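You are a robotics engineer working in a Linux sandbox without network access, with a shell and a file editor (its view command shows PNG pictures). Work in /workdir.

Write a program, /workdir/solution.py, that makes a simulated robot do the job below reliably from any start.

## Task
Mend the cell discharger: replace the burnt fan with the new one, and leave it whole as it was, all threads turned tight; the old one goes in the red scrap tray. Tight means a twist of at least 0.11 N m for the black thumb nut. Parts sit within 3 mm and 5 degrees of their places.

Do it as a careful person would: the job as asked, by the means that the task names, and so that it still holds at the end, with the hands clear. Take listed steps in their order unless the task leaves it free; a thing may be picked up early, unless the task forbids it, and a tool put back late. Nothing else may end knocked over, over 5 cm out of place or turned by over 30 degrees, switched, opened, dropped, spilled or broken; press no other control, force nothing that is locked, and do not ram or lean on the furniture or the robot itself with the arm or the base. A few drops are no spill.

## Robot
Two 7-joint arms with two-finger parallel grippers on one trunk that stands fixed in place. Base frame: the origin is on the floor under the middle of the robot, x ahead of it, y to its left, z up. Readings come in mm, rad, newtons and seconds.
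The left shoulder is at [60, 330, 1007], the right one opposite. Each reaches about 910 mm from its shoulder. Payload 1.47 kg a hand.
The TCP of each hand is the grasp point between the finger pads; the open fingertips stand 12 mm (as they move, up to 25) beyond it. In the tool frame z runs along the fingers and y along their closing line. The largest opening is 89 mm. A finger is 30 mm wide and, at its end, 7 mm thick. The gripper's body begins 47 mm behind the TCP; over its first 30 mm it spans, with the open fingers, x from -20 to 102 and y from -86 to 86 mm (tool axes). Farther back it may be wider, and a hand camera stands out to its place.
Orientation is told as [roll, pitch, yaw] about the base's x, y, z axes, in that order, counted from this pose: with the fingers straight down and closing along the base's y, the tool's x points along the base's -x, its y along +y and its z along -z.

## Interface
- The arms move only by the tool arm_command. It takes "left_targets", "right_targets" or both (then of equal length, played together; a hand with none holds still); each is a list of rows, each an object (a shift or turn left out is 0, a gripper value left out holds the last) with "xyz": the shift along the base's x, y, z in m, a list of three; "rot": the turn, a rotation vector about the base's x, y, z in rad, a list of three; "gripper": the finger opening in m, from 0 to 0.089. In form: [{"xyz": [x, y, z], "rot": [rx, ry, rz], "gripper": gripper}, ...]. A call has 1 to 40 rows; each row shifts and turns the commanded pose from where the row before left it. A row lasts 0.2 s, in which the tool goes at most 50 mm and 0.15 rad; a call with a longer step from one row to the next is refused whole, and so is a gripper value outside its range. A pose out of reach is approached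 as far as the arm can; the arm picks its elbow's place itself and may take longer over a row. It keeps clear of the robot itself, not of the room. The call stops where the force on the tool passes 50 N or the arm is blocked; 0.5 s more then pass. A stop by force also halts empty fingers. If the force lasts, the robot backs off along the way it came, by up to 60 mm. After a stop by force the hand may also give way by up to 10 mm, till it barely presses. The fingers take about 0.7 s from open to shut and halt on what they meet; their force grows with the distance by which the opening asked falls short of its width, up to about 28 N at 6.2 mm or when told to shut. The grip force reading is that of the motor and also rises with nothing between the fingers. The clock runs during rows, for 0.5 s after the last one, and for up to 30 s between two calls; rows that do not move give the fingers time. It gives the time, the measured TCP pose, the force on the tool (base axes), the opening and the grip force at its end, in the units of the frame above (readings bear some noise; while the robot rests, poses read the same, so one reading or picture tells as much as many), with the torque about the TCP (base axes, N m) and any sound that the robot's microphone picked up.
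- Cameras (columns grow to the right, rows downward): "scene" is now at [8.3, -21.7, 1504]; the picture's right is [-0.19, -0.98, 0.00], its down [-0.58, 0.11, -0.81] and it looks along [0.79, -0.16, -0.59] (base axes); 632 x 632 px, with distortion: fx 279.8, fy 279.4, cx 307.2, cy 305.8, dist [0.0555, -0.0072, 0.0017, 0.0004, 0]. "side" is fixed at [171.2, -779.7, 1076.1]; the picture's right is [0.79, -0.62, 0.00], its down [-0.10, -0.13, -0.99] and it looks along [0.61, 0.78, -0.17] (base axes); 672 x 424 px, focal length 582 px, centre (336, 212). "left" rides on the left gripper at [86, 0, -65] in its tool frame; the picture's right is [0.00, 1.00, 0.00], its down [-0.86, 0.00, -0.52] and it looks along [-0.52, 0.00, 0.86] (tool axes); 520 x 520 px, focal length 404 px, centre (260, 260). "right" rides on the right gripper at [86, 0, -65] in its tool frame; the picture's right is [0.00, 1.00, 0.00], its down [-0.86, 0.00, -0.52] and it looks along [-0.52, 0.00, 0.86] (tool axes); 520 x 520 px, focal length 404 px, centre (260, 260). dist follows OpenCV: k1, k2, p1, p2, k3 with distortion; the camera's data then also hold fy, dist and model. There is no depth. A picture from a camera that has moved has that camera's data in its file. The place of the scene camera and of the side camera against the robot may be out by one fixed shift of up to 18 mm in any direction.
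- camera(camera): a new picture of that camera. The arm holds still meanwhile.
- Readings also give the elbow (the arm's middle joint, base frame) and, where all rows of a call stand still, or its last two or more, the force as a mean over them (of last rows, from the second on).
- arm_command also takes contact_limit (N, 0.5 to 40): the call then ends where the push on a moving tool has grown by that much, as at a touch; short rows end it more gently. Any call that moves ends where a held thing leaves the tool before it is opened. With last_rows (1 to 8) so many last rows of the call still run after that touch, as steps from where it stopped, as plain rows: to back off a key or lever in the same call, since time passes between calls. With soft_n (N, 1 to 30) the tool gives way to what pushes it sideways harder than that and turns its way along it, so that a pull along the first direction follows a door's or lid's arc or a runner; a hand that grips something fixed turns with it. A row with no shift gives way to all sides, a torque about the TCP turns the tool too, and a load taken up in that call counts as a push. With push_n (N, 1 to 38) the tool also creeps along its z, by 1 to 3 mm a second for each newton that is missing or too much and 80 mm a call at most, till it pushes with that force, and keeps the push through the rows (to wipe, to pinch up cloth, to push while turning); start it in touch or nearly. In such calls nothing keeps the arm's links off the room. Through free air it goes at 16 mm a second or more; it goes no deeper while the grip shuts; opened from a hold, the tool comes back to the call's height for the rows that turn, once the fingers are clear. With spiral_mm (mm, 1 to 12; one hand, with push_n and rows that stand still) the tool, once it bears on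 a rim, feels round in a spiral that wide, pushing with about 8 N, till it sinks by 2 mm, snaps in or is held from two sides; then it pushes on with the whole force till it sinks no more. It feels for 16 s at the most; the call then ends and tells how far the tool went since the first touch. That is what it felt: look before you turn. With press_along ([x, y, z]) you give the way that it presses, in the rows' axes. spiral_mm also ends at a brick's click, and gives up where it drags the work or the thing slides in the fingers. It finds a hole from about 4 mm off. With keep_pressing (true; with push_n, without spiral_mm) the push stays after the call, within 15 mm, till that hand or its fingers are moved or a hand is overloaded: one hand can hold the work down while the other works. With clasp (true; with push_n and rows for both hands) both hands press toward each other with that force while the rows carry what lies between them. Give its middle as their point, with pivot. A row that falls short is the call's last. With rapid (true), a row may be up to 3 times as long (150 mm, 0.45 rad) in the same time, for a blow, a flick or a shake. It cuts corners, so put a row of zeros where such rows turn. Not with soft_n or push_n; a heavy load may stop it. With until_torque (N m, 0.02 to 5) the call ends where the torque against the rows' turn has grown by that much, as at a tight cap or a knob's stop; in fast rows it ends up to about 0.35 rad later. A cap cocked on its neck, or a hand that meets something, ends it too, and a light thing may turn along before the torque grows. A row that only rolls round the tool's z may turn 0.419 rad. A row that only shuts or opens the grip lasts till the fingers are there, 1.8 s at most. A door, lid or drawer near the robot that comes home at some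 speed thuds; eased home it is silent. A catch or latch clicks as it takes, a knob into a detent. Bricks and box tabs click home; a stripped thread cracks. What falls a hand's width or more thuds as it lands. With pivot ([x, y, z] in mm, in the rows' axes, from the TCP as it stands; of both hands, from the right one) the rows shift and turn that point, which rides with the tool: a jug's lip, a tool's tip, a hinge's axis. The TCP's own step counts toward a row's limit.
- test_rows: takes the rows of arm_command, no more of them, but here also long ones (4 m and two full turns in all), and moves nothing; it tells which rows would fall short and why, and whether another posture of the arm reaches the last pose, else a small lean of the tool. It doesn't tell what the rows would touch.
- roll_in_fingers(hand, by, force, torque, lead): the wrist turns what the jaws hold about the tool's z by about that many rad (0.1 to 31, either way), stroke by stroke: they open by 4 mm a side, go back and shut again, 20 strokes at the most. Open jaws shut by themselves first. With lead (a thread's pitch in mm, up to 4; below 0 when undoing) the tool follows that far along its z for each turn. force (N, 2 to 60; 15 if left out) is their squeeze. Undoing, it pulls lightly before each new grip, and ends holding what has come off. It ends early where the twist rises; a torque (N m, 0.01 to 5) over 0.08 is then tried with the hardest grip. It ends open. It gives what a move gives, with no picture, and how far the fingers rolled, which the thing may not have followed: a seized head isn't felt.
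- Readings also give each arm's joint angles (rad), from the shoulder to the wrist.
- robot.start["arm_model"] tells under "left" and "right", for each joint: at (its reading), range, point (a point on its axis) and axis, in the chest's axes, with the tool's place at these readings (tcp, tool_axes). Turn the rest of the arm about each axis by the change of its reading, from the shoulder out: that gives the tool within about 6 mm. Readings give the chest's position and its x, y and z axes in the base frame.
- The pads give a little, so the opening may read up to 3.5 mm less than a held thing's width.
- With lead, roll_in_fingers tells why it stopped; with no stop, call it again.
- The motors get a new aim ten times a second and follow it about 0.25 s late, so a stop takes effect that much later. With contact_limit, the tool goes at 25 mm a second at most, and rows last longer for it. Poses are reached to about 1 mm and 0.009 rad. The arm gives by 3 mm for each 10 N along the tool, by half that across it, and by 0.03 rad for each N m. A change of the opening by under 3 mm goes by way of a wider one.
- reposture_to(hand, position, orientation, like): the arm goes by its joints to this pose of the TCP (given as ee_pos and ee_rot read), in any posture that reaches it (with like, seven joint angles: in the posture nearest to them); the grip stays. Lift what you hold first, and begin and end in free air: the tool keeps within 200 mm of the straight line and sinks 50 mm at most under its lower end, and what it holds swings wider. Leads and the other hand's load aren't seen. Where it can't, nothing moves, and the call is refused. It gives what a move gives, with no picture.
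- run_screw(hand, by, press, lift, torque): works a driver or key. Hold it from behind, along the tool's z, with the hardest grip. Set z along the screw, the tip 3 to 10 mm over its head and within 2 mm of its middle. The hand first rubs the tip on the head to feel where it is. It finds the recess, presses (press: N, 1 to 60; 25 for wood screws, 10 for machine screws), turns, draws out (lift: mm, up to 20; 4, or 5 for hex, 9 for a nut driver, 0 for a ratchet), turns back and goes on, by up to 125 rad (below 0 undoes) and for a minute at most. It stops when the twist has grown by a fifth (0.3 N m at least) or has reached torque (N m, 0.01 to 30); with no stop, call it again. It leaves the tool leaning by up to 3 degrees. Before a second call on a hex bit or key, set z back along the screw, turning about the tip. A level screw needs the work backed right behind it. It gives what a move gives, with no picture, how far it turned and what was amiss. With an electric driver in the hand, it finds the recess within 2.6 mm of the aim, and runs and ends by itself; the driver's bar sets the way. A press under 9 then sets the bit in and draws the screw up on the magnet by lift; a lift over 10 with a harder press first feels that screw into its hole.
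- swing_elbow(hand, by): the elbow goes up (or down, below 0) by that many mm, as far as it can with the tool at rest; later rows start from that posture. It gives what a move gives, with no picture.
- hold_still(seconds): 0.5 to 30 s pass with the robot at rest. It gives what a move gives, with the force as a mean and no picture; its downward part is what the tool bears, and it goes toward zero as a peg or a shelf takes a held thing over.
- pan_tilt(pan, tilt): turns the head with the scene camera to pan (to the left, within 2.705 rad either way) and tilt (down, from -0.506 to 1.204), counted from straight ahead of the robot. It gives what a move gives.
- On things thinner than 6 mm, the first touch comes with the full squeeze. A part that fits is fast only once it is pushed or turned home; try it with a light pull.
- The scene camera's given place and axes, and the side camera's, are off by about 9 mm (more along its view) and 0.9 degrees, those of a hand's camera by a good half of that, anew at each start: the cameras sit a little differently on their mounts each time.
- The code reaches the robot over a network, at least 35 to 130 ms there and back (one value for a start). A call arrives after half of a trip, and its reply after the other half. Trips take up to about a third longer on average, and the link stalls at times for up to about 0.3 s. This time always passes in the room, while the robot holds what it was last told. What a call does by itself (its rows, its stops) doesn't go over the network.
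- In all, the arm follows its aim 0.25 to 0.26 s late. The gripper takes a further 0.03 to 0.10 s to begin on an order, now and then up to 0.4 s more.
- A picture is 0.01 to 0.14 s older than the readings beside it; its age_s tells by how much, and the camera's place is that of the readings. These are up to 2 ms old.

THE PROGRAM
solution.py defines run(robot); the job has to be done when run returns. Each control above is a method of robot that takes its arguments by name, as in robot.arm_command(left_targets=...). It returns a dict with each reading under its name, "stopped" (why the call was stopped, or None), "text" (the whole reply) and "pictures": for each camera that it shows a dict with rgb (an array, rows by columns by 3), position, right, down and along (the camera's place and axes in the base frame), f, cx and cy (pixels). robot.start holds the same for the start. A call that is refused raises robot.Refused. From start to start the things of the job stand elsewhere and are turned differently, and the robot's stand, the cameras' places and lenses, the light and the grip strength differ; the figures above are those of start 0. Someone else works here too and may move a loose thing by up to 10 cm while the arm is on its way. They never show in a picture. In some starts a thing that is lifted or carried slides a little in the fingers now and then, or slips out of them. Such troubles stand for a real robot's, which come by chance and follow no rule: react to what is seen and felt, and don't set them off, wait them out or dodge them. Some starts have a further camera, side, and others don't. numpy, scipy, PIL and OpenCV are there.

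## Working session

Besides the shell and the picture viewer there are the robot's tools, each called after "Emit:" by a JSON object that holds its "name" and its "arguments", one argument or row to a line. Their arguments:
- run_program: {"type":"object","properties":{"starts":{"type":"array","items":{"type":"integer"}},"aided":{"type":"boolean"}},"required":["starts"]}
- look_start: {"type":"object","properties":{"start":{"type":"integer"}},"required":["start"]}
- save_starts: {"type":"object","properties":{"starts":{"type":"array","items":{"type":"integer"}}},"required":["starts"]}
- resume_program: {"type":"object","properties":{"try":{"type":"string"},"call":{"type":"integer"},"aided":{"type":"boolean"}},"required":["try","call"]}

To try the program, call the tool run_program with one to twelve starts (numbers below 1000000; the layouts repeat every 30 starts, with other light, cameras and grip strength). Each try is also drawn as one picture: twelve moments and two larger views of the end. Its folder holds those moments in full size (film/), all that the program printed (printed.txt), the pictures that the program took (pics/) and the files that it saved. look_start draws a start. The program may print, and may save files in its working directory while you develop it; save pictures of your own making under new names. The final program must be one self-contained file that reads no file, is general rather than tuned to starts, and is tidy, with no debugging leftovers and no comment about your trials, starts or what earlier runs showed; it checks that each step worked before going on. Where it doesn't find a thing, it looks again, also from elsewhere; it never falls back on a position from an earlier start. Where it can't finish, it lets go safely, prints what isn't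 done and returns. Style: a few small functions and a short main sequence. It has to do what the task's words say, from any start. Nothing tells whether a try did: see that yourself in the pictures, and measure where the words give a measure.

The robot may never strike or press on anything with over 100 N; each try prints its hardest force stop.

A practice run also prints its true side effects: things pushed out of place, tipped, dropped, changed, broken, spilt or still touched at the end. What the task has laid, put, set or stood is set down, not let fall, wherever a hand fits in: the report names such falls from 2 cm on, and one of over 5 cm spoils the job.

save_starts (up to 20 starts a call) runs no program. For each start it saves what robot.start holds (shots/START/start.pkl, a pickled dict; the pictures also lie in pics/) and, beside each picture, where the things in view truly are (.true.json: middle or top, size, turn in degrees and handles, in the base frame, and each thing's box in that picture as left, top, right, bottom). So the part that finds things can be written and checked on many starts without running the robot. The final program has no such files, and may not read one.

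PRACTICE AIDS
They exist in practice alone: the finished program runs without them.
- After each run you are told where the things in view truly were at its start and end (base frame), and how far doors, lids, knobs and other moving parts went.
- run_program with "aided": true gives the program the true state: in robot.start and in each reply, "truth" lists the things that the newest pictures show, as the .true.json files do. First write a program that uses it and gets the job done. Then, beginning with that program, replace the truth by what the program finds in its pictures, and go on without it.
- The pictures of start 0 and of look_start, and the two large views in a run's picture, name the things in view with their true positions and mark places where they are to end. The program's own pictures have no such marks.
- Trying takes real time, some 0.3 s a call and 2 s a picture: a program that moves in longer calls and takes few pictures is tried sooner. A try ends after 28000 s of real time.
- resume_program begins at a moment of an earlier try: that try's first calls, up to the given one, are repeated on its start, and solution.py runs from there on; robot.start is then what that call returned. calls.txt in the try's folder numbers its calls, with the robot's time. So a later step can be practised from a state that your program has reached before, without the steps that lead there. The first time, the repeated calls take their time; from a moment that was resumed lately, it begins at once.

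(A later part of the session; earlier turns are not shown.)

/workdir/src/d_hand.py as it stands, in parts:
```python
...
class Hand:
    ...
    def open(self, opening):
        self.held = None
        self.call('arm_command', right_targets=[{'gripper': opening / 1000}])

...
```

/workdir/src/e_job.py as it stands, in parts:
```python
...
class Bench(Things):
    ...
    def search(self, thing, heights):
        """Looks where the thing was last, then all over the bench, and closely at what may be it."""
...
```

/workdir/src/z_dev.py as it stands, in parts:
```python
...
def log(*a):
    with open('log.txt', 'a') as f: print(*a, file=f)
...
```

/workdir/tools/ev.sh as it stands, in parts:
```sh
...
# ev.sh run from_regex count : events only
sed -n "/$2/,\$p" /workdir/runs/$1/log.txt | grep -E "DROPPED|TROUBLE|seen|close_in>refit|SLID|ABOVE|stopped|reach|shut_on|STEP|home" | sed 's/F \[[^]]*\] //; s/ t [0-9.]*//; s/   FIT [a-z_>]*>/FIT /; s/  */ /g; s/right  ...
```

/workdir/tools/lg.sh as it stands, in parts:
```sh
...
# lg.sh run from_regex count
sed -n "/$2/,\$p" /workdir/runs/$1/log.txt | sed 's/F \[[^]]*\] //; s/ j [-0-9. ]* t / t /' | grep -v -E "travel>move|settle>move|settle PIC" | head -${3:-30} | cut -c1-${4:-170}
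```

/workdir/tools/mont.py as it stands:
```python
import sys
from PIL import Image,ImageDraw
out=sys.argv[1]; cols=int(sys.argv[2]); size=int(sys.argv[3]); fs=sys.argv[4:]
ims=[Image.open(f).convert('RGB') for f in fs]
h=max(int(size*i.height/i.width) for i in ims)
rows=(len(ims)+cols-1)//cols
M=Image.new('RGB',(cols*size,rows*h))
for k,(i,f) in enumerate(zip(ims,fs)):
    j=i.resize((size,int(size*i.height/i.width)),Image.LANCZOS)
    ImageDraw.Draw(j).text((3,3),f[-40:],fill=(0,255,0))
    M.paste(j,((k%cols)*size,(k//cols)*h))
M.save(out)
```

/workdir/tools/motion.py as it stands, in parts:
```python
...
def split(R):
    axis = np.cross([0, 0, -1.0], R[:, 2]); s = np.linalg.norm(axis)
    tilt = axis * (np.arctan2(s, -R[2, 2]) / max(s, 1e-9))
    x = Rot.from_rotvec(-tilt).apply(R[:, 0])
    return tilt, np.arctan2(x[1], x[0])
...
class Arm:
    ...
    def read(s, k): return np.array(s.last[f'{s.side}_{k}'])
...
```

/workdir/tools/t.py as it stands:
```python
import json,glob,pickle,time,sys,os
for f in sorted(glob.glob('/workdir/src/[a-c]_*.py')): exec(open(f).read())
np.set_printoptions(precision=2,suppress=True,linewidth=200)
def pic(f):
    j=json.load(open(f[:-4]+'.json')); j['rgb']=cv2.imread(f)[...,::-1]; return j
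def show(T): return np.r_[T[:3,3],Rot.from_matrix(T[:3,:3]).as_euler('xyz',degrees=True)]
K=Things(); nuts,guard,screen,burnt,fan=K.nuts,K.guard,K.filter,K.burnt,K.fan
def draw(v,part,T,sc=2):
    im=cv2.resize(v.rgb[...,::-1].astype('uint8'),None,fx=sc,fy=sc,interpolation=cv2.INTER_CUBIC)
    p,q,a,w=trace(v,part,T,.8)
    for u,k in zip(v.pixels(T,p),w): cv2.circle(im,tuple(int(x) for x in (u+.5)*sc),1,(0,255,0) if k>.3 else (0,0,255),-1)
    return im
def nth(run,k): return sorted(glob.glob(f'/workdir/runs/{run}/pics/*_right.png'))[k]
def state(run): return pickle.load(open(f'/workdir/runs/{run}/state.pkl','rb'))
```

Emit:
{"name": "run_program", "arguments": {
  "starts": [2,10,18,1,4,7],
  "aided": true
}}

```text
start 2: the program ran to its end; ended at 2759 s after 1280 calls; force stops 0; side effects: none; picture: runs/026_start2/film.png
truly, at the start (base frame, mm): cell discharger middle [654.0, -237.0, 798.0], turned -78.0 degrees; new fan middle [781.0, -230.0, 750.0], turned -105.0 degrees; dust filter middle [659.0, -262.0, 836.0], turned -78.0 degrees; fan guard middle [659.0, -262.0, 844.0], turned -78.0 degrees; black thumb nut middle [636.0, -246.0, 855.0], turned -78.0 degrees; black thumb nut middle [683.0, -277.0, 855.0], turned -78.0 degrees; burnt fan middle [659.0, -262.0, 822.0], turned -78.0 degrees; scrap top [673.0, 1.0, 744.0], turned -96.0 degrees; red scrap tray middle [673.0, 1.0, 754.0], turned -96.0 degrees; yellow banana plug middle [254.0, -663.0, 746.0], turned -90.0 degrees; black banana plug middle [254.0, -703.0, 746.0], turned -90.0 degrees
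truly, at the end (base frame, mm): 
take_off: dropped
take_off: dropped
put_on: dropped
put_on: the dust filter is not as it was seen
put_on: dropped
put_on: the dust filter cannot be gripped squarely
put_on: the dust filter cannot be gripped squarely
put_on: the dust filter cannot be gripped squarely
put_on: the dust filter cannot be gripped squarely
put_on: the dust filter cannot be gripped squarely
put_on: the dust filter cannot be gripped squarely
put_on: the dust filter cannot be gripped squarely
put_on: the dust filter cannot be gripped squarely
Not done: put_on dust filter
Not done: put_on fan guard
Not done: screw_on thumb nut
Not done: screw_on thumb nut

start 10: the program ran to its end; ended at 2986 s after 1317 calls; force stops 0; side effects: none; picture: runs/026_start10/film.png
truly, at the start (base frame, mm): cell discharger middle [676.0, -41.0, 798.0], turned -113.0 degrees; new fan middle [694.0, -268.0, 750.0], turned -171.0 degrees; dust filter middle [667.0, -64.0, 836.0], turned -113.0 degrees; fan guard middle [667.0, -64.0, 844.0], turned -113.0 degrees; black thumb nut middle [656.0, -37.0, 855.0], turned -113.0 degrees; black thumb nut middle [677.0, -90.0, 855.0], turned -113.0 degrees; burnt fan middle [667.0, -64.0, 822.0], turned -113.0 degrees; scrap top [722.0, 169.0, 744.0], turned -93.0 degrees; red scrap tray middle [722.0, 169.0, 754.0], turned -93.0 degrees
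truly, at the end (base frame, mm): cell discharger middle [676.0, -41.0, 798.0], turned -112.0 degrees; new fan middle [694.0, -268.0, 750.0], turned -171.0 degrees; dust filter middle [737.0, -364.0, 744.0], turned -112.0 degrees; fan guard middle [638.0, -354.0, 744.0], turned -112.0 degrees; black thumb nut middle [606.0, 77.0, 747.0], turned 66.0 degrees; black thumb nut middle [601.0, -256.0, 749.0], turned 68.0 degrees; burnt fan middle [737.0, -194.0, 750.0], turned -112.0 degrees; scrap top [722.0, 169.0, 744.0], turned -93.0 degrees; discharger leaflet middle [949.0, -267.0, 873.0], turned -90.0 degrees
take_off: dropped
scrap: dropped
scrap: the burnt fan cannot be gripped squarely
scrap: the burnt fan cannot be gripped squarely
scrap: the burnt fan cannot be gripped squarely
scrap: the burnt fan cannot be gripped squarely
scrap: the burnt fan cannot be gripped squarely
scrap: the burnt fan cannot be gripped squarely
scrap: the burnt fan cannot be gripped squarely
scrap: the burnt fan cannot be gripped squarely
scrap: the burnt fan cannot be gripped squarely
Not done: scrap burnt fan
Not done: put_on new fan
Not done: put_on dust filter
Not done: put_on fan guard
Not done: screw_on thumb nut
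Not done: screw_on thumb nut

start 18: the program ran to its end; ended at 728 s after 273 calls; force stops 0; side effects: none; picture: runs/026_start18/film.png
truly, at the start (base frame, mm): cell discharger middle [664.0, -239.0, 798.0], turned -101.0 degrees; new fan middle [641.0, -430.0, 750.0], turned 151.0 degrees; dust filter middle [660.0, -264.0, 836.0], turned -101.0 degrees; fan guard middle [660.0, -264.0, 844.0], turned -101.0 degrees; black thumb nut middle [644.0, -241.0, 855.0], turned -101.0 degrees; black thumb nut middle [675.0, -288.0, 855.0], turned -101.0 degrees; burnt fan middle [660.0, -264.0, 822.0], turned -101.0 degrees; scrap top [628.0, -34.0, 744.0], turned -96.0 degrees; red scrap tray middle [628.0, -34.0, 754.0], turned -96.0 degrees; microfibre cloth middle [761.0, 271.0, 743.0]
truly, at the end (base frame, mm): cell discharger middle [663.0, -239.0, 798.0], turned -102.0 degrees; new fan middle [641.0, -430.0, 750.0], turned 151.0 degrees; dust filter middle [658.0, -263.0, 836.0], turned -102.0 degrees; fan guard middle [642.0, -269.0, 844.0], turned -94.0 degrees; black thumb nut middle [579.0, -374.0, 747.0], turned 12.0 degrees; black thumb nut middle [559.0, -184.0, 747.0], turned 114.0 degrees; burnt fan middle [658.0, -263.0, 822.0], turned -102.0 degrees; scrap top [628.0, -34.0, 744.0], turned -96.0 degrees; red scrap tray middle [628.0, -34.0, 754.0], turned -96.0 degrees; discharger leaflet middle [899.0, -417.0, 873.0], turned -90.0 degrees; new carbon filter middle [881.0, -136.0, 745.0], turned 20.0 degrees
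take_off: dropped
take_off: the fingers missed the fan guard
take_off: the fingers missed the fan guard
take_off: the fingers missed the fan guard
take_off: the fingers missed the fan guard
take_off: the fingers missed the fan guard
take_off: the fingers missed the fan guard
take_off: the fingers missed the fan guard
take_off: the fingers missed the fan guard
take_off: the fingers missed the fan guard
Not done: take_off fan guard
Not done: take_off dust filter
Not done: scrap burnt fan
Not done: put_on new fan
Not done: put_on dust filter
Not done: put_on fan guard
Not done: screw_on thumb nut
Not done: screw_on thumb nut

start 1: the program ran to its end; ended at 2752 s after 319 calls; force stops 0; side effects: dc nut0 on the floor; picture: runs/026_start1/film.png
truly, at the start (base frame, mm): cell discharger middle [703.0, -94.0, 798.0], turned -94.0 degrees; new fan middle [730.0, -284.0, 750.0], turned -132.0 degrees; dust filter middle [701.0, -119.0, 836.0], turned -94.0 degrees; fan guard middle [701.0, -119.0, 844.0], turned -94.0 degrees; black thumb nut middle [682.0, -98.0, 855.0], turned -94.0 degrees; black thumb nut middle [719.0, -141.0, 855.0], turned -94.0 degrees; burnt fan middle [701.0, -119.0, 822.0], turned -94.0 degrees; scrap top [739.0, 125.0, 744.0], turned -75.0 degrees
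truly, at the end (base frame, mm): cell discharger middle [702.0, -95.0, 798.0], turned -94.0 degrees; new fan middle [730.0, -284.0, 750.0], turned -132.0 degrees; dust filter middle [700.0, -119.0, 836.0], turned -94.0 degrees; fan guard middle [700.0, -119.0, 844.0], turned -94.0 degrees; black thumb nut middle [669.0, 255.0, 9.0], turned 153.0 degrees; black thumb nut middle [661.0, -239.0, 747.0], turned 15.0 degrees; burnt fan middle [700.0, -119.0, 822.0], turned -94.0 degrees; scrap top [739.0, 125.0, 744.0], turned -75.0 degrees
take_off: dropped
take_off: the thumb nut is not to be seen
take_off: the thumb nut is not to be seen
take_off: the hand cannot get at the thumb nut
take_off: the thumb nut is not to be seen
take_off: the thumb nut is not to be seen
take_off: the thumb nut is not to be seen
take_off: the thumb nut is not to be seen
take_off: the thumb nut is not to be seen
take_off: the thumb nut is not to be seen
Not done: take_off thumb nut
Not done: take_off fan guard
Not done: take_off dust filter
Not done: scrap burnt fan
Not done: put_on new fan
Not done: put_on dust filter
Not done: put_on fan guard
Not done: screw_on thumb nut
Not done: screw_on thumb nut

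start 4: the program ran to its end; ended at 2301 s after 399 calls; force stops 0; side effects: dc fan old was dropped, not set down; picture: runs/026_start4/film.png
truly, at the start (base frame, mm): cell discharger middle [698.0, -203.0, 798.0], turned -92.0 degrees; new fan middle [565.0, -313.0, 750.0], turned 62.0 degrees; dust filter middle [698.0, -228.0, 836.0], turned -92.0 degrees; fan guard middle [698.0, -228.0, 844.0], turned -92.0 degrees; black thumb nut middle [678.0, -207.0, 855.0], turned -92.0 degrees; black thumb nut middle [717.0, -248.0, 855.0], turned -92.0 degrees; burnt fan middle [698.0, -228.0, 822.0], turned -92.0 degrees; scrap top [645.0, 14.0, 744.0], turned -86.0 degrees; red scrap tray middle [645.0, 14.0, 754.0], turned -86.0 degrees
truly, at the end (base frame, mm): 
take_off: dropped
take_off: something is in the way of the fingers at the thumb nut
take_off: dropped
take_off: dropped
scrap: dropped
scrap: the burnt fan is not to be seen
scrap: the burnt fan is not to be seen
scrap: the burnt fan is not to be seen
scrap: the burnt fan is not to be seen
scrap: the burnt fan is not to be seen
scrap: the burnt fan is not to be seen
scrap: the burnt fan is not to be seen
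scrap: the burnt fan is not to be seen
scrap: the burnt fan is not to be seen
Not done: scrap burnt fan
Not done: put_on new fan
Not done: put_on dust filter
Not done: put_on fan guard
Not done: screw_on thumb nut
Not done: screw_on thumb nut

start 7: the program ran to its end; ended at 1404 s after 420 calls; force stops 0; side effects: none; picture: runs/026_start7/film.png
truly, at the start (base frame, mm): cell discharger middle [684.0, -139.0, 798.0], turned -86.0 degrees; new fan middle [656.0, -365.0, 750.0], turned -168.0 degrees; dust filter middle [686.0, -164.0, 836.0], turned -86.0 degrees; fan guard middle [686.0, -164.0, 844.0], turned -86.0 degrees; black thumb nut middle [665.0, -146.0, 855.0], turned -86.0 degrees; black thumb nut middle [707.0, -183.0, 855.0], turned -86.0 degrees; burnt fan middle [686.0, -164.0, 822.0], turned -86.0 degrees; scrap top [721.0, 45.0, 744.0], turned -89.0 degrees
truly, at the end (base frame, mm): cell discharger middle [683.0, -140.0, 798.0], turned -86.0 degrees; new fan middle [685.0, -165.0, 822.0], turned -86.0 degrees; dust filter middle [686.0, -165.0, 836.0], turned -86.0 degrees; fan guard middle [685.0, -165.0, 844.0], turned -86.0 degrees; black thumb nut middle [664.0, -146.0, 855.0], turned -9.0 degrees; black thumb nut middle [707.0, -183.0, 855.0], turned -125.0 degrees; burnt fan middle [722.0, 46.0, 754.0], turned -60.0 degrees; scrap top [721.0, 45.0, 744.0], turned -89.0 degrees; red scrap tray middle [721.0, 45.0, 754.0], turned -89.0 degrees; discharger leaflet middle [949.0, -367.0, 873.0], turned -90.0 degrees
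take_off: the dust filter left the fingers
scrap: dropped
screw_on: dropped
```

```bash
cd /workdir; grep DROPPED runs/026_start*/log.txt | sed 's/runs.026_start//; s/.log.txt:DROPPED//' | cut -c1-150; f() { tac runs/$1/log.txt | sed "/DROPPED/q" | tac | grep -E "TROUBLE|find>search |hover>refit|pick_up \[|SLID|ABOVE|stopped|shut_on|STEP|check_hold|push_n|DEVICE|seated" | uniq | sed 's/ j [-0-9. ]* t / t /; s/   FIT [a-z_>]*>/FIT /; s/  */ /g; s/(right hand)//; s/(the readings.*//; s/; the commanded.*//; s/F \[[^]]*\] //' | cut -c1-170 | head -$2; }; f 026_start2 24; echo; f 026_start10 18; echo; f 026_start18 12; echo; f 026_start4 4
```

```text
1 thumb nut at 101 device [ 701.15 -119.73  848.66] [([669.0, 255.0, 9.0], 90), ([661.0, -239.0, 747.0], 0)]
10 thumb nut at 110 device [666.39 -63.91 848.08] [([656.0, -38.0, 855.0], 0), ([621.0, -155.0, 747.0], 180)]
10 burnt fan at 75 device [665.83 -64.42 848.08] [([684.0, 9.0, 797.0], 0)]
18 fan guard at 9 device [ 658.16 -263.94  848.02] [([644.0, -273.0, 844.0], 0)]
2 thumb nut at 119 device [ 659.86 -261.35  847.96] [([704.0, -344.0, 747.0], 0), ([669.0, -391.0, 747.0], 0)]
2 fan guard at 72 device [ 658.86 -261.6   847.96] [([660.0, -378.0, 754.0], 159)]
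2 new fan at 45 device [ 659.21 -261.7   847.96] []
2 dust filter at 94 device [ 656.12 -263.63  847.96] []
4 thumb nut at 11 device [ 697.07 -227.5   847.93] [([679.0, -207.0, 855.0], 0), ([694.0, -238.0, 857.0], 90)]
4 fan guard at 33 device [ 697.15 -228.23  847.93] [([738.0, -346.0, 744.0], 180)]
4 dust filter at 45 device [ 697.33 -228.06  847.93] []
4 burnt fan at 16 device [ 696.98 -228.22  847.93] []
7 burnt fan at 93 device [ 685.6  -164.4   848.06] [([701.0, -73.0, 797.0], 0)]
7 thumb nut at 27 device [ 685.74 -164.53  848.06] [([672.0, -188.0, 855.0], 0), ([707.0, -183.0, 855.0], 0)]
!!TROUBLE dropped
FIT search [ 645.02 -170.68 793.96 0. 0. 13.3 ] s0.96 [0.35, 0.27, 0.23]
FIT refit [ 644.31 -170.64 795.26 0.3 0.03 13.23] s0.85 [0.85, 0.85, 0.85]
#301 put_on>take>pick_up>shut_on [644.6, -173.5, 813.5] [-0.003, 0.302, -1.339] o 52.6 t 902.3
FIT pick_up [ 644.12 -170.68 795.26 0.3 0.03 13.26] s1.00 []
FIT refit [598.12 -89.9 780.58 0.17 0.57 10.99] s1.00 [1.0, 1.0]
#309 take>park>set_down>move contact_limit=3 [601.0, -93.2, 766.9] [-0.014, 0.3, -1.381] o 52.6 t 918.1 stopped in row 8 : touch
 ABOVE put_on>take>park>set_down 0.5
FIT search [599.62 -90.55 747.96 0. 0. 10.31] s0.88 [0.23, 0.18, 0.18]
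FIT refit [599.53 -90.99 747.96 0. 0. 10.99] s1.00 []
#325 put_on>take>pick_up>shut_on [599.4, -91.3, 763.4] [-0.002, 0.0, -1.375] o 52.8 t 948.6
FIT pick_up [599.56 -91.21 747.96 0. 0. 11.19] s0.99 []
FIT refit [598.26 -90.43 779.88 -0.01 0.01 11.2 ] s0.99 [0.99, 0.05]
#333 take>park>set_down>move contact_limit=3 [599.2, -90.9, 763.2] [-0.002, 0.0, -1.375] o 52.8 t 963.9 stopped in row 8 : touch
 ABOVE put_on>take>park>set_down -0.0
FIT search [599.43 -90.33 747.96 0. 0. 10.67] s0.95 [0.26, 0.18, 0.18]
FIT refit [599.14 -90.6 747.96 0. 0. 11.17] s1.00 []
#349 put_on>take>pick_up>shut_on [599.5, -90.8, 764.0] [0.0, 0.0, -1.374] o 53.2 t 992.8
FIT pick_up [599.46 -90.5 747.96 0. 0. 11.48] s0.99 []
FIT refit [599.22 -90.47 781.22 -0.02 -0.02 10.97] s0.99 [0.99, 0.05]
#357 take>park>set_down>move contact_limit=3 [599.6, -90.9, 763.8] [0.0, 0.0, -1.382] o 53.2 t 1008.3 stopped in row 8 : touch
 ABOVE put_on>take>park>set_down -0.2
FIT search [599.56 -89.76 747.96 0. 0. 10.29] s0.94 [0.23, 0.19, 0.18]
FIT refit [599.27 -89.94 747.96 0. 0. 10.84] s1.00 []

!!TROUBLE dropped
FIT search [683.72 8.83 806.08 0. 0. -23.04] s0.78 [0.63, 0.63, 0.63]
FIT refit [683.1 7.82 806.08 0. 0. -23.13] s0.69 [0.62, 0.62, 0.62]
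#189 scrap>take>pick_up>shut_on [683.4, 6.2, 814.6] [-0.002, 0.302, -1.974] o 49.9 t 686.3
FIT pick_up [683.65 7.64 806.08 0. 0. -22.81] s0.46 []
FIT refit [ 736.65 -193.57 793.02 0.13 -0.39 -22.38] s0.53 [0.53, 0.53, 0.5]
 SLID burnt fan [ 0.14 0.59 1.26 0.01 0.05 -0.09]
#197 take>park>set_down>move contact_limit=3 [736.1, -197.0, 767.7] [0.006, 0.302, -1.962] o 49.9 t 704.1 stopped in row 8 : touch
 ABOVE scrap>take>park>set_down 0.3
FIT search [ 735.58 -194.88 760.08 0. 0. -22.24] s0.92 [0.15, 0.14, 0.09]
FIT refit [ 735.63 -194.88 760.08 0. 0. -22.27] s0.94 []
#213 scrap>take>pick_up>shut_on [734.5, -198.6, 769.1] [0.002, 0.602, -1.957] o 49.9 t 739.5
FIT pick_up [ 736.22 -195.05 760.08 0. 0. -22.27] s0.72 []
FIT refit [ 736.07 -194.01 791.12 0.01 0.02 -22.29] s0.66 [0.66, 0.66, 0.48]
#221 take>park>set_down>move contact_limit=3 [734.9, -197.6, 769.2] [0.002, 0.602, -1.957] o 49.9 t 755.5 stopped in row 9 : touch
 ABOVE scrap>take>park>set_down -0.0
FIT search [ 735.87 -194.03 760.08 0. 0. -22.21] s0.92 [0.15, 0.14, 0.13]
FIT refit [ 735.99 -194.17 760.08 0. 0. -22.26] s0.92 []

!!TROUBLE dropped
FIT search [ 643.27 -272.55 848.02 0. 0. -8.38] s1.00 [0.1, 0.08, 0.07]
FIT refit [ 643.18 -272.4 848.02 0. 0. -8.25] s1.00 []
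#105 take_off>pick_up>shut_on [644.1, -268.5, 864.6] [-0.007, 0.002, 2.997] o 59.4 t 509.7
#106 take_off>pick_up>shut_on>open [644.1, -268.5, 864.6] [-0.005, 0.002, 2.997] o 70.0 t 511.1
!!TROUBLE the fingers missed the fan guard
#112 find>seated>over_stack>look_from PIC34 [ 658.05 -264.41 887.78]
FIT over_stack [ 672.95 -189.97 787.02 0. 0. -11.5 ] s1.00 []
 DEVICE [ 657.98 -263.41 848.02 0. 0. -11.67]
FIT seated [ 657.34 -263.31 848.02 0. 0. -12.47] s0.14 []
FIT search [ 643.12 -270.35 848.02 0. 0. -8.03] s1.00 [0.08, 0.06]
FIT refit [ 642.96 -270.48 848.02 0. 0. -7.89] s1.00 []

!!TROUBLE dropped
FIT search [ 738.89 -273.78 759.93 0. 0. -1.61] s0.26 [0.23, 0.2, 0.19]
!!TROUBLE the burnt fan is not to be seen
FIT search [ 738.81 -273.83 759.93 0. 0. -1.71] s0.28 [0.25, 0.19, 0.17]
```

```bash
cd /workdir; python - <<'E'
exec(open('tools/t.py').read())
import re
F=[]
for run,n in (('026_start4',3),('026_start18',1),('026_start1',2)):
    L=open(f'runs/{run}/log.txt').read().split('\n'); i=max(k for k,l in enumerate(L) if 'DROPPED' in l)
    F+=[nth(run,int(re.search(r'PIC(\d+)',l).group(1))) for l in L[i:] if 'PIC' in l][:n]
os.system('python tools/mont.py v/a.png 3 450 '+' '.join(F))
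E
```

```text
(no output)
```

View /workdir/v/a.png

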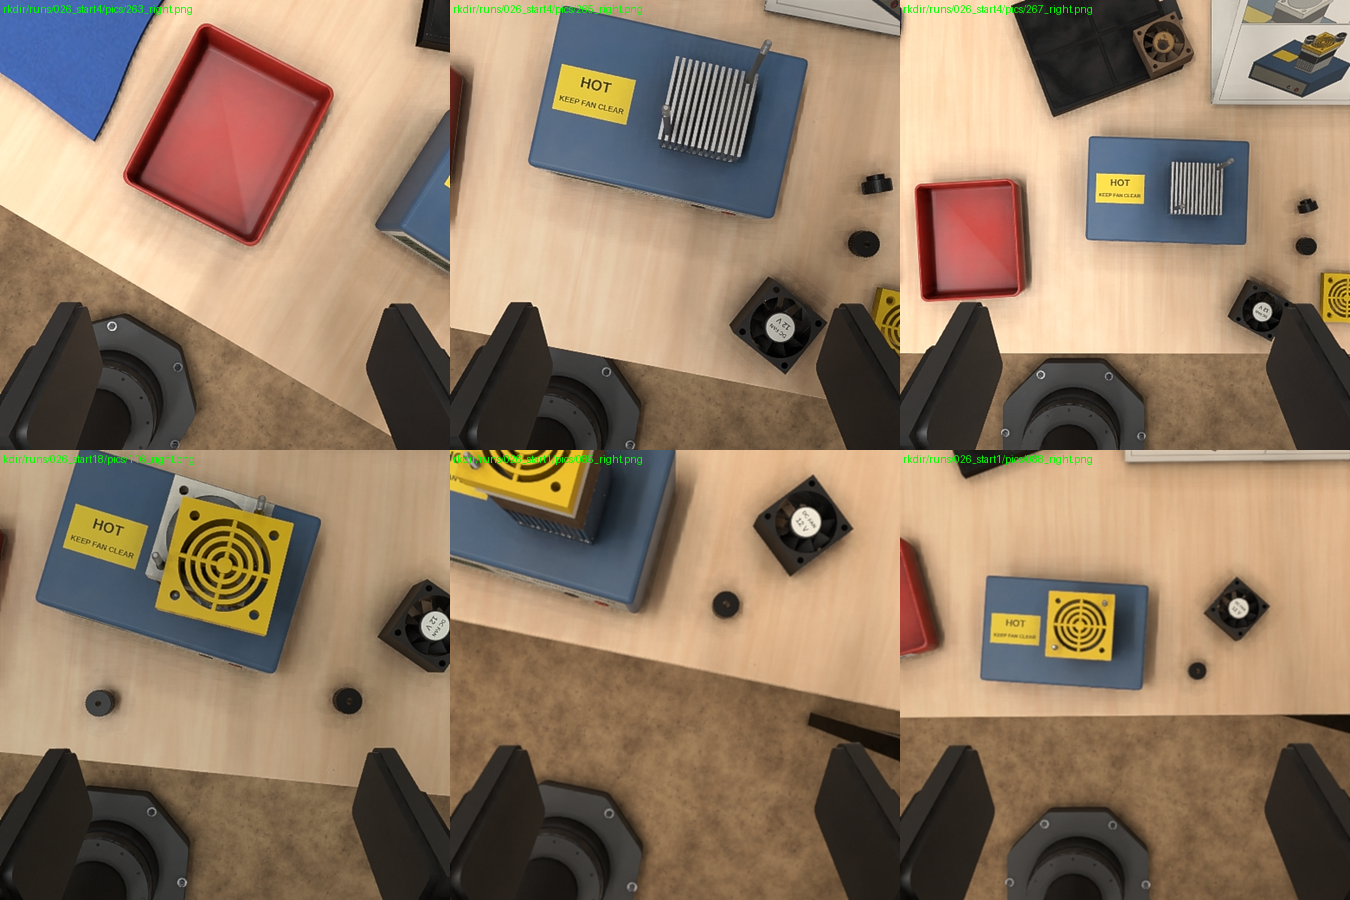

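```bash
cd /workdir && ls && wc -l src/* && cat src/a_geometry.py src/b_parts.py
```

```text
pics
runs
shots
solution.py
src
src_015
src_023
src_024
start0
tools
v
   76 src/a_geometry.py
  128 src/b_parts.py
  183 src/c_vision.py
  205 src/d_hand.py
  424 src/e_job.py
   75 src/z_dev.py
 1091 total
"""Replace the cell discharger's burnt fan with the right hand and its camera (mm, rad, N)."""
from contextlib import suppress
from dataclasses import dataclass
from functools import cache
from itertools import product

import cv2
import numpy as np
from numpy.linalg import inv, norm
from scipy.ndimage import gaussian_filter1d, map_coordinates, maximum_filter1d
from scipy.optimize import least_squares
from scipy.spatial import ConvexHull
from scipy.spatial.transform import Rotation as Rot


class Trouble(Exception):
    """A step did not work; it may be tried again."""


class Unreachable(Trouble):
    """The arm cannot make a move."""


# ---------------------------------------------------------------- poses

def pose(place, axes=np.eye(3)):
    frame = np.eye(4)
    frame[:3, :3], frame[:3, 3] = axes, place
    return frame


def level(x=0.0, y=0.0, z=0.0, yaw=0.0):
    return pose([x, y, z], Rot.from_euler('z', yaw).as_matrix())


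def twist(six):
    return pose(six[:3], Rot.from_rotvec(six[3:6]).as_matrix())


def attitude(heading, lean=0.0, roll=0.0):
    """Tool axes with the camera's side toward `heading` and the fingers leaning that way."""
    return Rot.from_euler('xyz', [np.pi + roll, -lean, heading]).as_matrix()


def raised(frame, height):
    return level(z=height) @ frame


def carried(frame, points):
    return np.asarray(points) @ frame[:3, :3].T + frame[:3, 3]


def yaw_of(frame):
    return np.arctan2(frame[1, 0], frame[0, 0])


def upright(frame):
    return frame[2, 2] > 0.95


def apart(a, b):
    return norm(a[:2, 3] - b[:2, 3])


def wrap(angle):
    return (angle + np.pi) % (2 * np.pi) - np.pi


def unit(vectors):
    return vectors / (norm(vectors, axis=-1, keepdims=True) + 1e-9)


def grid(*axes):
    return np.stack(np.meshgrid(*axes, indexing='ij'), -1)


# ---------------------------------------------------------------- the parts
# A part's frame lies in the middle of its top face. An edge is (x, y, z, nx, ny, wall): the part's
# tint falls along n, and a wall that faces the camera shows its lower end instead.

LYING = np.array([5, 5, 0, 0, 0, 0.1])  # how far a fit may shift and turn a part
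ROLLING = np.array([5, 5, 0, 0, 0, 0.5])
SINKING = np.array([0, 0, 5, 0, 0, 0])
LOOSE = np.array([5, 5, 5, 0.1, 0.1, 0.1])


def ring(radius, sign=1, x=0, y=0, z=0):
    angles = np.linspace(0, 2 * np.pi, 4 * int(4 + radius * 0.6), endpoint=False) + 0.1
    return [(x + radius * c, y + radius * s, z, sign * c, sign * s, 0)
            for c, s in zip(np.cos(angles), np.sin(angles))]


def outline(half_x, half_y, wall=0.0):
    steps = list(product((-1, 1), np.linspace(-0.85, 0.85, 16)))
    return ([(s * half_x, t * half_y, 0, s, 0, wall) for s, t in steps]
            + [(t * half_x, s * half_y, 0, 0, s, wall) for s, t in steps])


def holes(sign):
    return [edge for at in product((-20, 20), repeat=2) for edge in ring(2.55, sign, *at)]


@dataclass(eq=False)
class Thing:
    name: str
    width: float
    height: float
    tint: tuple               # mix of red, green and blue in which it shows best
    bands: list               # (outer radius, shade) from the middle outward
    edges: list
    seat: np.ndarray = None   # its place in the device's frame, which is the seated guard's
    depth: float = 0          # how far the fingertips go below its top
    lean: float = 0           # how far the hand leans when it takes it
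    blur: float = 0           # how far its bands may lie off in a slanted view
    turns: int = 4            # symmetry of its edges, 0 if it is round
    frame: np.ndarray = None  # where it was last known to be

    @property
    def narrowest(self):
        return self.width if self.turns else self.height

    def fallen(self, frame):
        """The ways in which it may be propped up where it would lie at `frame`, with their slack."""
        tilts = product((0.3, 0.55), np.arange(8) * np.pi / 4)
        return [(raised(frame, tilt * self.width / 2) @ twist([0, 0, 0, tilt * np.cos(a), tilt * np.sin(a), 0]),
                 LOOSE) for tilt, a in tilts]

    def contour(self, eye):
        """Points of its edges as seen from `eye`, with their normals and tangents."""
        edges = np.array(self.edges, float)
        points, normals = edges[:, :3], edges[:, 3:] * [1, 1, 0]
        points[:, 2] -= edges[:, 5] * (((eye - points) * normals).sum(1) > 0)
        return points, normals, np.cross([0, 0, 1], normals)


class Nut(Thing):
    """A knurled head on a collar; it may also rest on the rims of both, on its side or head down."""
    solid = np.array([edge[:3] for radius, z in ((9.2, 0), (10, -0.6), (10, -9.6), (6, -14))
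                      for edge in ring(radius, z=z)])

    def contour(self, eye):
        """Its silhouette, and the edges of the face that is turned to the eye."""
        solid, ray = self.solid, unit(eye + [0.01, 0, 7])
        side = unit(np.cross([0, 0, 1], ray))
        flat = solid @ np.c_[side, np.cross(ray, side)]
        corners = ConvexHull(flat).vertices
        corners = np.r_[corners, corners[0]]
        way = np.r_[0, norm(np.diff(flat[corners], axis=0), axis=1).cumsum()]
        before, points, after = (
            np.transpose([np.interp(np.linspace(0, way[-1], 48, endpoint=False) + ahead, way[:-1], axis,
                                    period=way[-1]) for axis in solid[corners[:-1]].T])
            for ahead in (-1, 0, 1))
        normals = unit(np.cross(after - before, ray))
        faces = super().contour(eye)
        shown = np.where(faces[0][:, 2] < 0, -ray[2], ray[2]) > 0.3
        return [np.vstack([rim, face[shown]])
                for rim, face in zip((points, normals, np.cross(ray, normals)), faces)]

    def resting(self, frame, axes):
        """Its frame when it rests, turned to these axes, where it would stand at `frame`."""
        x, y, z = (self.solid @ axes.T).T
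        return frame @ pose([-(x.min() + x.max()) / 2, -(y.min() + y.max()) / 2,
                             -self.height - z.min()], axes)

    def tipped(self, frame, tilt):
        return self.resting(frame, Rot.from_euler('y', tilt).as_matrix())

    def fallen(self, frame):
        ways = [(np.pi, 0), *product((0.85, np.pi / 2), np.arange(8) * np.pi / 4)]
        return [(self.tipped(frame @ level(yaw=yaw), tilt), ROLLING) for tilt, yaw in ways]

    def standing(self):
        """The frame from which it has leaned forward to where it lies."""
        return self.frame @ inv(self.tipped(level(), np.arccos(self.frame[2, 2].clip(-1, 1))))


YELLOW, BLUE, DARK = (0.5, 0.5, -1), (0, 0, 1), (-0.5, -0.3, -0.2)
GRILLE = [(3.9, 1), (6.8, 0), (9.15, 1), (11.8, 0), (14.15, 1), (16.8, 0), (19.15, 1), (22.7, 0)]
BARS = [edge for radius, shade in GRILLE for edge in ring(radius, 2 * shade - 1)
        if min(abs(edge[0]), abs(edge[1])) > 2]
STUD_TOP, BOX_TOP, TRAY_FLOOR, BENCH = 8.0, -62.0, -105.0, -108.0
THREAD, PITCH = 4.3, 0.7


class Things:
    def __init__(self):
        self.guard = Thing('fan guard', 56, 8, YELLOW, GRILLE + [(27, 1)],
                           BARS + holes(-1) + outline(28, 28, wall=8), level(), depth=7.2)
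        self.filter = Thing('dust filter', 53, 8, BLUE, [(22.3, 0), (26, 1)],
                            ring(22.45, -1) + holes(-1), level(z=-8), depth=7.2)
        self.burnt = Thing('burnt fan', 50, 20, DARK,
                           [(10.7, 0.5), (23, 1), (26, 0.8), (32, 0.5), (40, 0)],
                           outline(25, 25, wall=20) + ring(10.7, -1) + ring(22.8) + holes(1),
                           level(z=-16), depth=18, lean=0.6)
        self.fan = Thing('new fan', 50, 20, DARK, [(10.7, 0), (24, 1)],
                         outline(25, 25, wall=20) + ring(10.7, -1), level(z=-16), depth=18)
        self.nuts = [Nut('thumb nut', 20, 14, DARK, [(10, 1), (14, 0.4), (22, 0)], ring(2.1) + ring(3, z=-14),
                         level(x, -x, 14), depth=11.5, blur=5, turns=0) for x in (20, -20)]
        self.label = Thing('discharger', 30, 0, YELLOW, [(15, 1), (25, 0.5), (32, 0)],
                           outline(15, 25), level(0, 75, -61), blur=3, turns=2)
        self.tray = Thing('scrap tray', 110, 28, (), [], outline(55, 65))
        self.parts = [*self.nuts, self.guard, self.filter, self.burnt, self.fan]
```

```bash
cd /workdir && cat src/c_vision.py
```

```text
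# ---------------------------------------------------------------- seeing

MOUNT = pose([86.3, 0, -64.8], Rot.from_euler('zy', [np.pi / 2, -0.5433]).as_matrix())


class View:
    """A picture of the hand's camera; `skew` is how that camera sits off its nominal mount."""

    def __init__(self, picture, skew):
        axes = np.array([picture[name] for name in ('right', 'down', 'along')]).T
        self.told = pose(picture['position'], Rot.from_matrix(axes).as_matrix())
        self.camera, self.tool = self.told @ skew, self.told @ inv(MOUNT)
        self.rgb = np.asarray(picture['rgb'], np.float32)
        self.f, self.centre = picture['f'], np.array([picture['cx'], picture['cy']]) - 0.5
        self.tinted = cache(lambda tint: self.rgb @ np.float32(tint))

    def pixels(self, frame, points):
        rays = carried(inv(self.camera) @ frame, points)
        return rays[..., :2] / np.maximum(rays[..., 2:], 1) * self.f + self.centre

    def shows(self, pixels):
        return (abs(pixels - self.centre) < self.centre - 4).all(-1)

    def plan(self, frame, half, step=1.0):
        """The picture laid flat on the frame's xy plane (rows along x), and each cell's pixel."""
        steps = np.arange(-half, half + step / 2, step)
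        pixels = self.pixels(frame, grid(steps, steps, [0])[:, :, 0]).astype(np.float32)
        flat = cv2.remap(self.rgb, pixels, None, cv2.INTER_LINEAR, borderMode=cv2.BORDER_REPLICATE)
        return flat, pixels


def trace(view, thing, frame, reach):
    """Finds each of the thing's edges within `reach` mm of where the frame puts it."""
    eye = (inv(frame) @ view.camera)[:3, 3]
    points, normals, tangents = thing.contour(eye)
    pixel = norm(eye) / view.f
    steps = np.arange(-reach - 3 * pixel, reach + 3 * pixel, pixel / 4)
    samples = (points[:, None, None] + normals[:, None, None] * steps[:, None, None]
               + tangents[:, None, None] * np.array([[-0.4], [0], [0.4]]))
    shades = map_coordinates(view.tinted(thing.tint), view.pixels(frame, samples).T[::-1],
                             order=1, mode='nearest')
    fall = -4 * gaussian_filter1d(shades.mean(0).T, 3, order=1)
    if not thing.turns and upright(frame):
        fall = abs(fall)  # a nut's hole may then look light or dark
    rows, peak = np.arange(len(points)), (fall * np.exp(-0.5 * (steps / reach) ** 2)).argmax(1)
    around = np.clip(peak[:, None] + np.arange(-6, 7), 0, len(steps) - 1)
    mass = np.maximum(fall[rows[:, None], around] - 0.6 * fall[rows, peak][:, None], 1e-6)
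    found = points + normals * ((mass * steps[around]).sum(1) / mass.sum(1))[:, None]
    pixels = view.pixels(frame, found)
    across = unit(view.pixels(frame, found + 0.1 * tangents) - pixels)[:, ::-1] * [1, -1]
    weight = np.clip((fall[rows, peak] - 1.5) / 8, 0, 1) * view.shows(pixels)
    return points, pixels, across, weight


def misses(view, frame, traced, scale):
    """Each edge's miss in the picture, in units of `scale` pixels, with strays capped."""
    points, pixels, across, weight = traced
    miss = ((view.pixels(frame, points) - pixels) * across).sum(1) / scale
    return weight * miss / np.hypot(1, miss)


def fit(view, thing, guess, slack=LYING, reach=2.0):
    """The thing's frame near the guess, and the share of its edges that the picture bears out."""
    change, slack = np.zeros(6), slack * [1, 1, 1, 1, 1, thing.turns > 0 or not upright(guess)]

    def moved(x):
        return level(*guess[:3, 3]) @ twist(x * slack) @ level(*-guess[:3, 3]) @ guess

    for reach in np.geomspace(reach, 0.8, 3 + int(reach / 3)):
        traced = trace(view, thing, moved(change), reach)
        change = least_squares(lambda x: np.r_[misses(view, moved(x), traced, reach), x], change,
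                               ftol=1e-4).x
    frame, weight = moved(change), traced[3]
    return frame, np.mean((weight > 0.3) & (abs(misses(view, frame, traced, 1)) < 0.7 * weight))


def rivals(view, thing, ways, to_beat):
    """Fits of less likely poses, which have to win by a good margin."""
    fits = (fit(view, thing, *way, reach=3) for way in ways if to_beat < 0.85)
    return [(frame, share - 0.15) for frame, share in fits]


def refit(view, thing, guesses, slack, others=()):
    """The best fit within the slack, unless a tilt or another pose is borne out far better."""
    plain = [fit(view, thing, guess, slack, 3) for guess in guesses]
    others = [*((frame, LOOSE) for frame, _ in plain), *others]
    return best(plain + rivals(view, thing, others, max(share for _, share in plain)), 0.3)


def blobs(view, thing, around, radius):
    """Places on a level plane where the thing's round pattern shows, the likeliest first."""
    outer, shades = np.array(thing.bands).T
    size = int(outer[-1])
    distance = norm(grid(*[np.arange(-size, size + 1.0)] * 2), axis=-1)
    window = np.float32(distance <= size)
    pattern = np.float32(np.r_[shades, 0][np.searchsorted(outer, distance)])
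    pattern = (pattern - pattern[window > 0].mean()) * window
    flat, pixels = view.plan(raised(level(*around[:3, 3]), -thing.blur), radius + size)
    flat = flat @ np.float32(thing.tint)
    mean, power = (cv2.filter2D(flat ** n, -1, window / window.sum()) for n in (1, 2))
    score = cv2.filter2D(flat, -1, pattern) / np.sqrt(np.maximum(power - mean ** 2, 0) + 100)
    score = (score * view.shows(pixels))[size:-size, size:-size] / norm(pattern) / norm(window)
    peaks = np.argwhere((score > 0.25) & (score == cv2.dilate(score, np.ones((15, 15)))))
    peaks = sorted(peaks, key=lambda peak: -score[tuple(peak)])[:5]
    return [around[:3, 3] + [*(peak - radius), 0] for peak in peaks]


def sightings(view, thing, around, radius, slack=LYING):
    """Fits of the thing, lying about level with `around` and within `radius` of it."""
    for place in blobs(view, thing, around, radius):
        turns = np.arange(-np.pi, np.pi, 0.3) / thing.turns if thing.turns else [0]
        guess = max((level(*place, yaw_of(around) + turn) for turn in turns),
                    key=lambda turned: trace(view, thing, turned, 0.7 + thing.blur)[3].sum())
        frame, share = fit(view, thing, guess, slack, 2 + thing.blur)
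        yield frame, share
        if share > 0.2 and slack is LYING:
            yield from rivals(view, thing, thing.fallen(guess), share)


def tray_sightings(view, tray, around, radius):
    """Red patches of the tray's size; the less of that size shows, the lower their share."""
    half = radius + 90
    flat, pixels = view.plan(raised(level(*around[:3, 3]), -10), half)
    red = np.uint8(view.shows(pixels) & (flat[..., 0] > 1.7 * flat[..., 1:].max(-1) + 8))
    for patch in cv2.findContours(red.T.copy(), cv2.RETR_EXTERNAL, cv2.CHAIN_APPROX_SIMPLE)[0]:
        (x, y), sides, angle = cv2.minAreaRect(patch)
        if cv2.contourArea(patch) > 3000:
            yaw = np.radians(angle + 90 * (sides[0] > sides[1]))
            yield (level(*around[:3, 3]) @ level(x - half, y - half, 0, yaw),
                   1 - norm(np.sort(sides) - [114, 134]) / 40)


def best(fits, least=0.5):
    """The frame that is borne out best, or None."""
    frame, share = max(fits, key=lambda found: found[1], default=(None, 0))
    return frame if share >= least else None


def read_fan(view, frame):
    """The fan's frame turned so that its print stands as the burnt fan's did."""
    x, y = np.moveaxis(grid(*[np.arange(-8, 8.1, 0.25)] * 2), -1, 0)
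    inside = np.hypot(x, y) < 8.5
    lines = (abs(x - 2.6) < 1.6) & (abs(y) < 7.3) | (abs(x + 4) < 2) & (abs(y) < 5.5)
    turns = [frame @ level(yaw=k * np.pi / 2) for k in range(4)]
    return min(turns, key=lambda turned: np.corrcoef(
        view.plan(turned, 8, 0.25)[0].sum(-1)[inside], lines[inside])[0, 1])


def calibrate(guard, fits):
    """The camera's skew and the guard's frame that explain all its (view, frame) fits together."""
    if len(fits) < 7:
        raise Trouble('the guard shows in too few pictures')
    traces = [(view, trace(view, guard, frame, 0.8)) for view, frame in fits]
    start = level(*fits[0][1][:3, 3], yaw_of(fits[0][1]))

    def cost(x, scale):
        for view, _ in traces:
            view.camera = view.told @ twist(x[:6])
        frame = start @ level(*x[6:])
        return np.concatenate([misses(view, frame, traced, scale) for view, traced in traces])

    x = np.zeros(10)
    for scale in (30, 3, 1):
        x = least_squares(cost, x, args=(scale,), x_scale='jac').x
    if np.median(abs(cost(x, 1))) > 0.5:
        raise Trouble('the pictures of the guard do not agree')
    return twist(x[:6]), start @ level(*x[6:])


def bare_wood(views, centre, half, step):
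    """Cells of the bench around `centre` that some view shows as light, warm and smooth."""
    wood = False
    for view in views:
        flat, pixels = view.plan(centre, half, step)
        red, green, blue = np.log(cv2.blur(flat, (3, 3)) + 4).transpose(2, 0, 1)
        warmth, grain = red - blue, cv2.blur(abs(green - cv2.blur(green, (9, 9))), (7, 7))
        warm = view.shows(pixels) & (warmth > 0.1) & (warmth < 0.8) & (red > green - 0.03)
        light = warm & (green >= np.percentile(green[warm], 65))
        warmth, shade = warmth - np.median(warmth[light]), green - np.median(green[light])
        wood |= warm & (warmth > -0.14) & (warmth < 0.2) & (shade - 10 * grain.clip(max=0.025) > -0.45)
    return cv2.morphologyEx(np.uint8(wood), cv2.MORPH_OPEN, np.ones((7, 7)))
```

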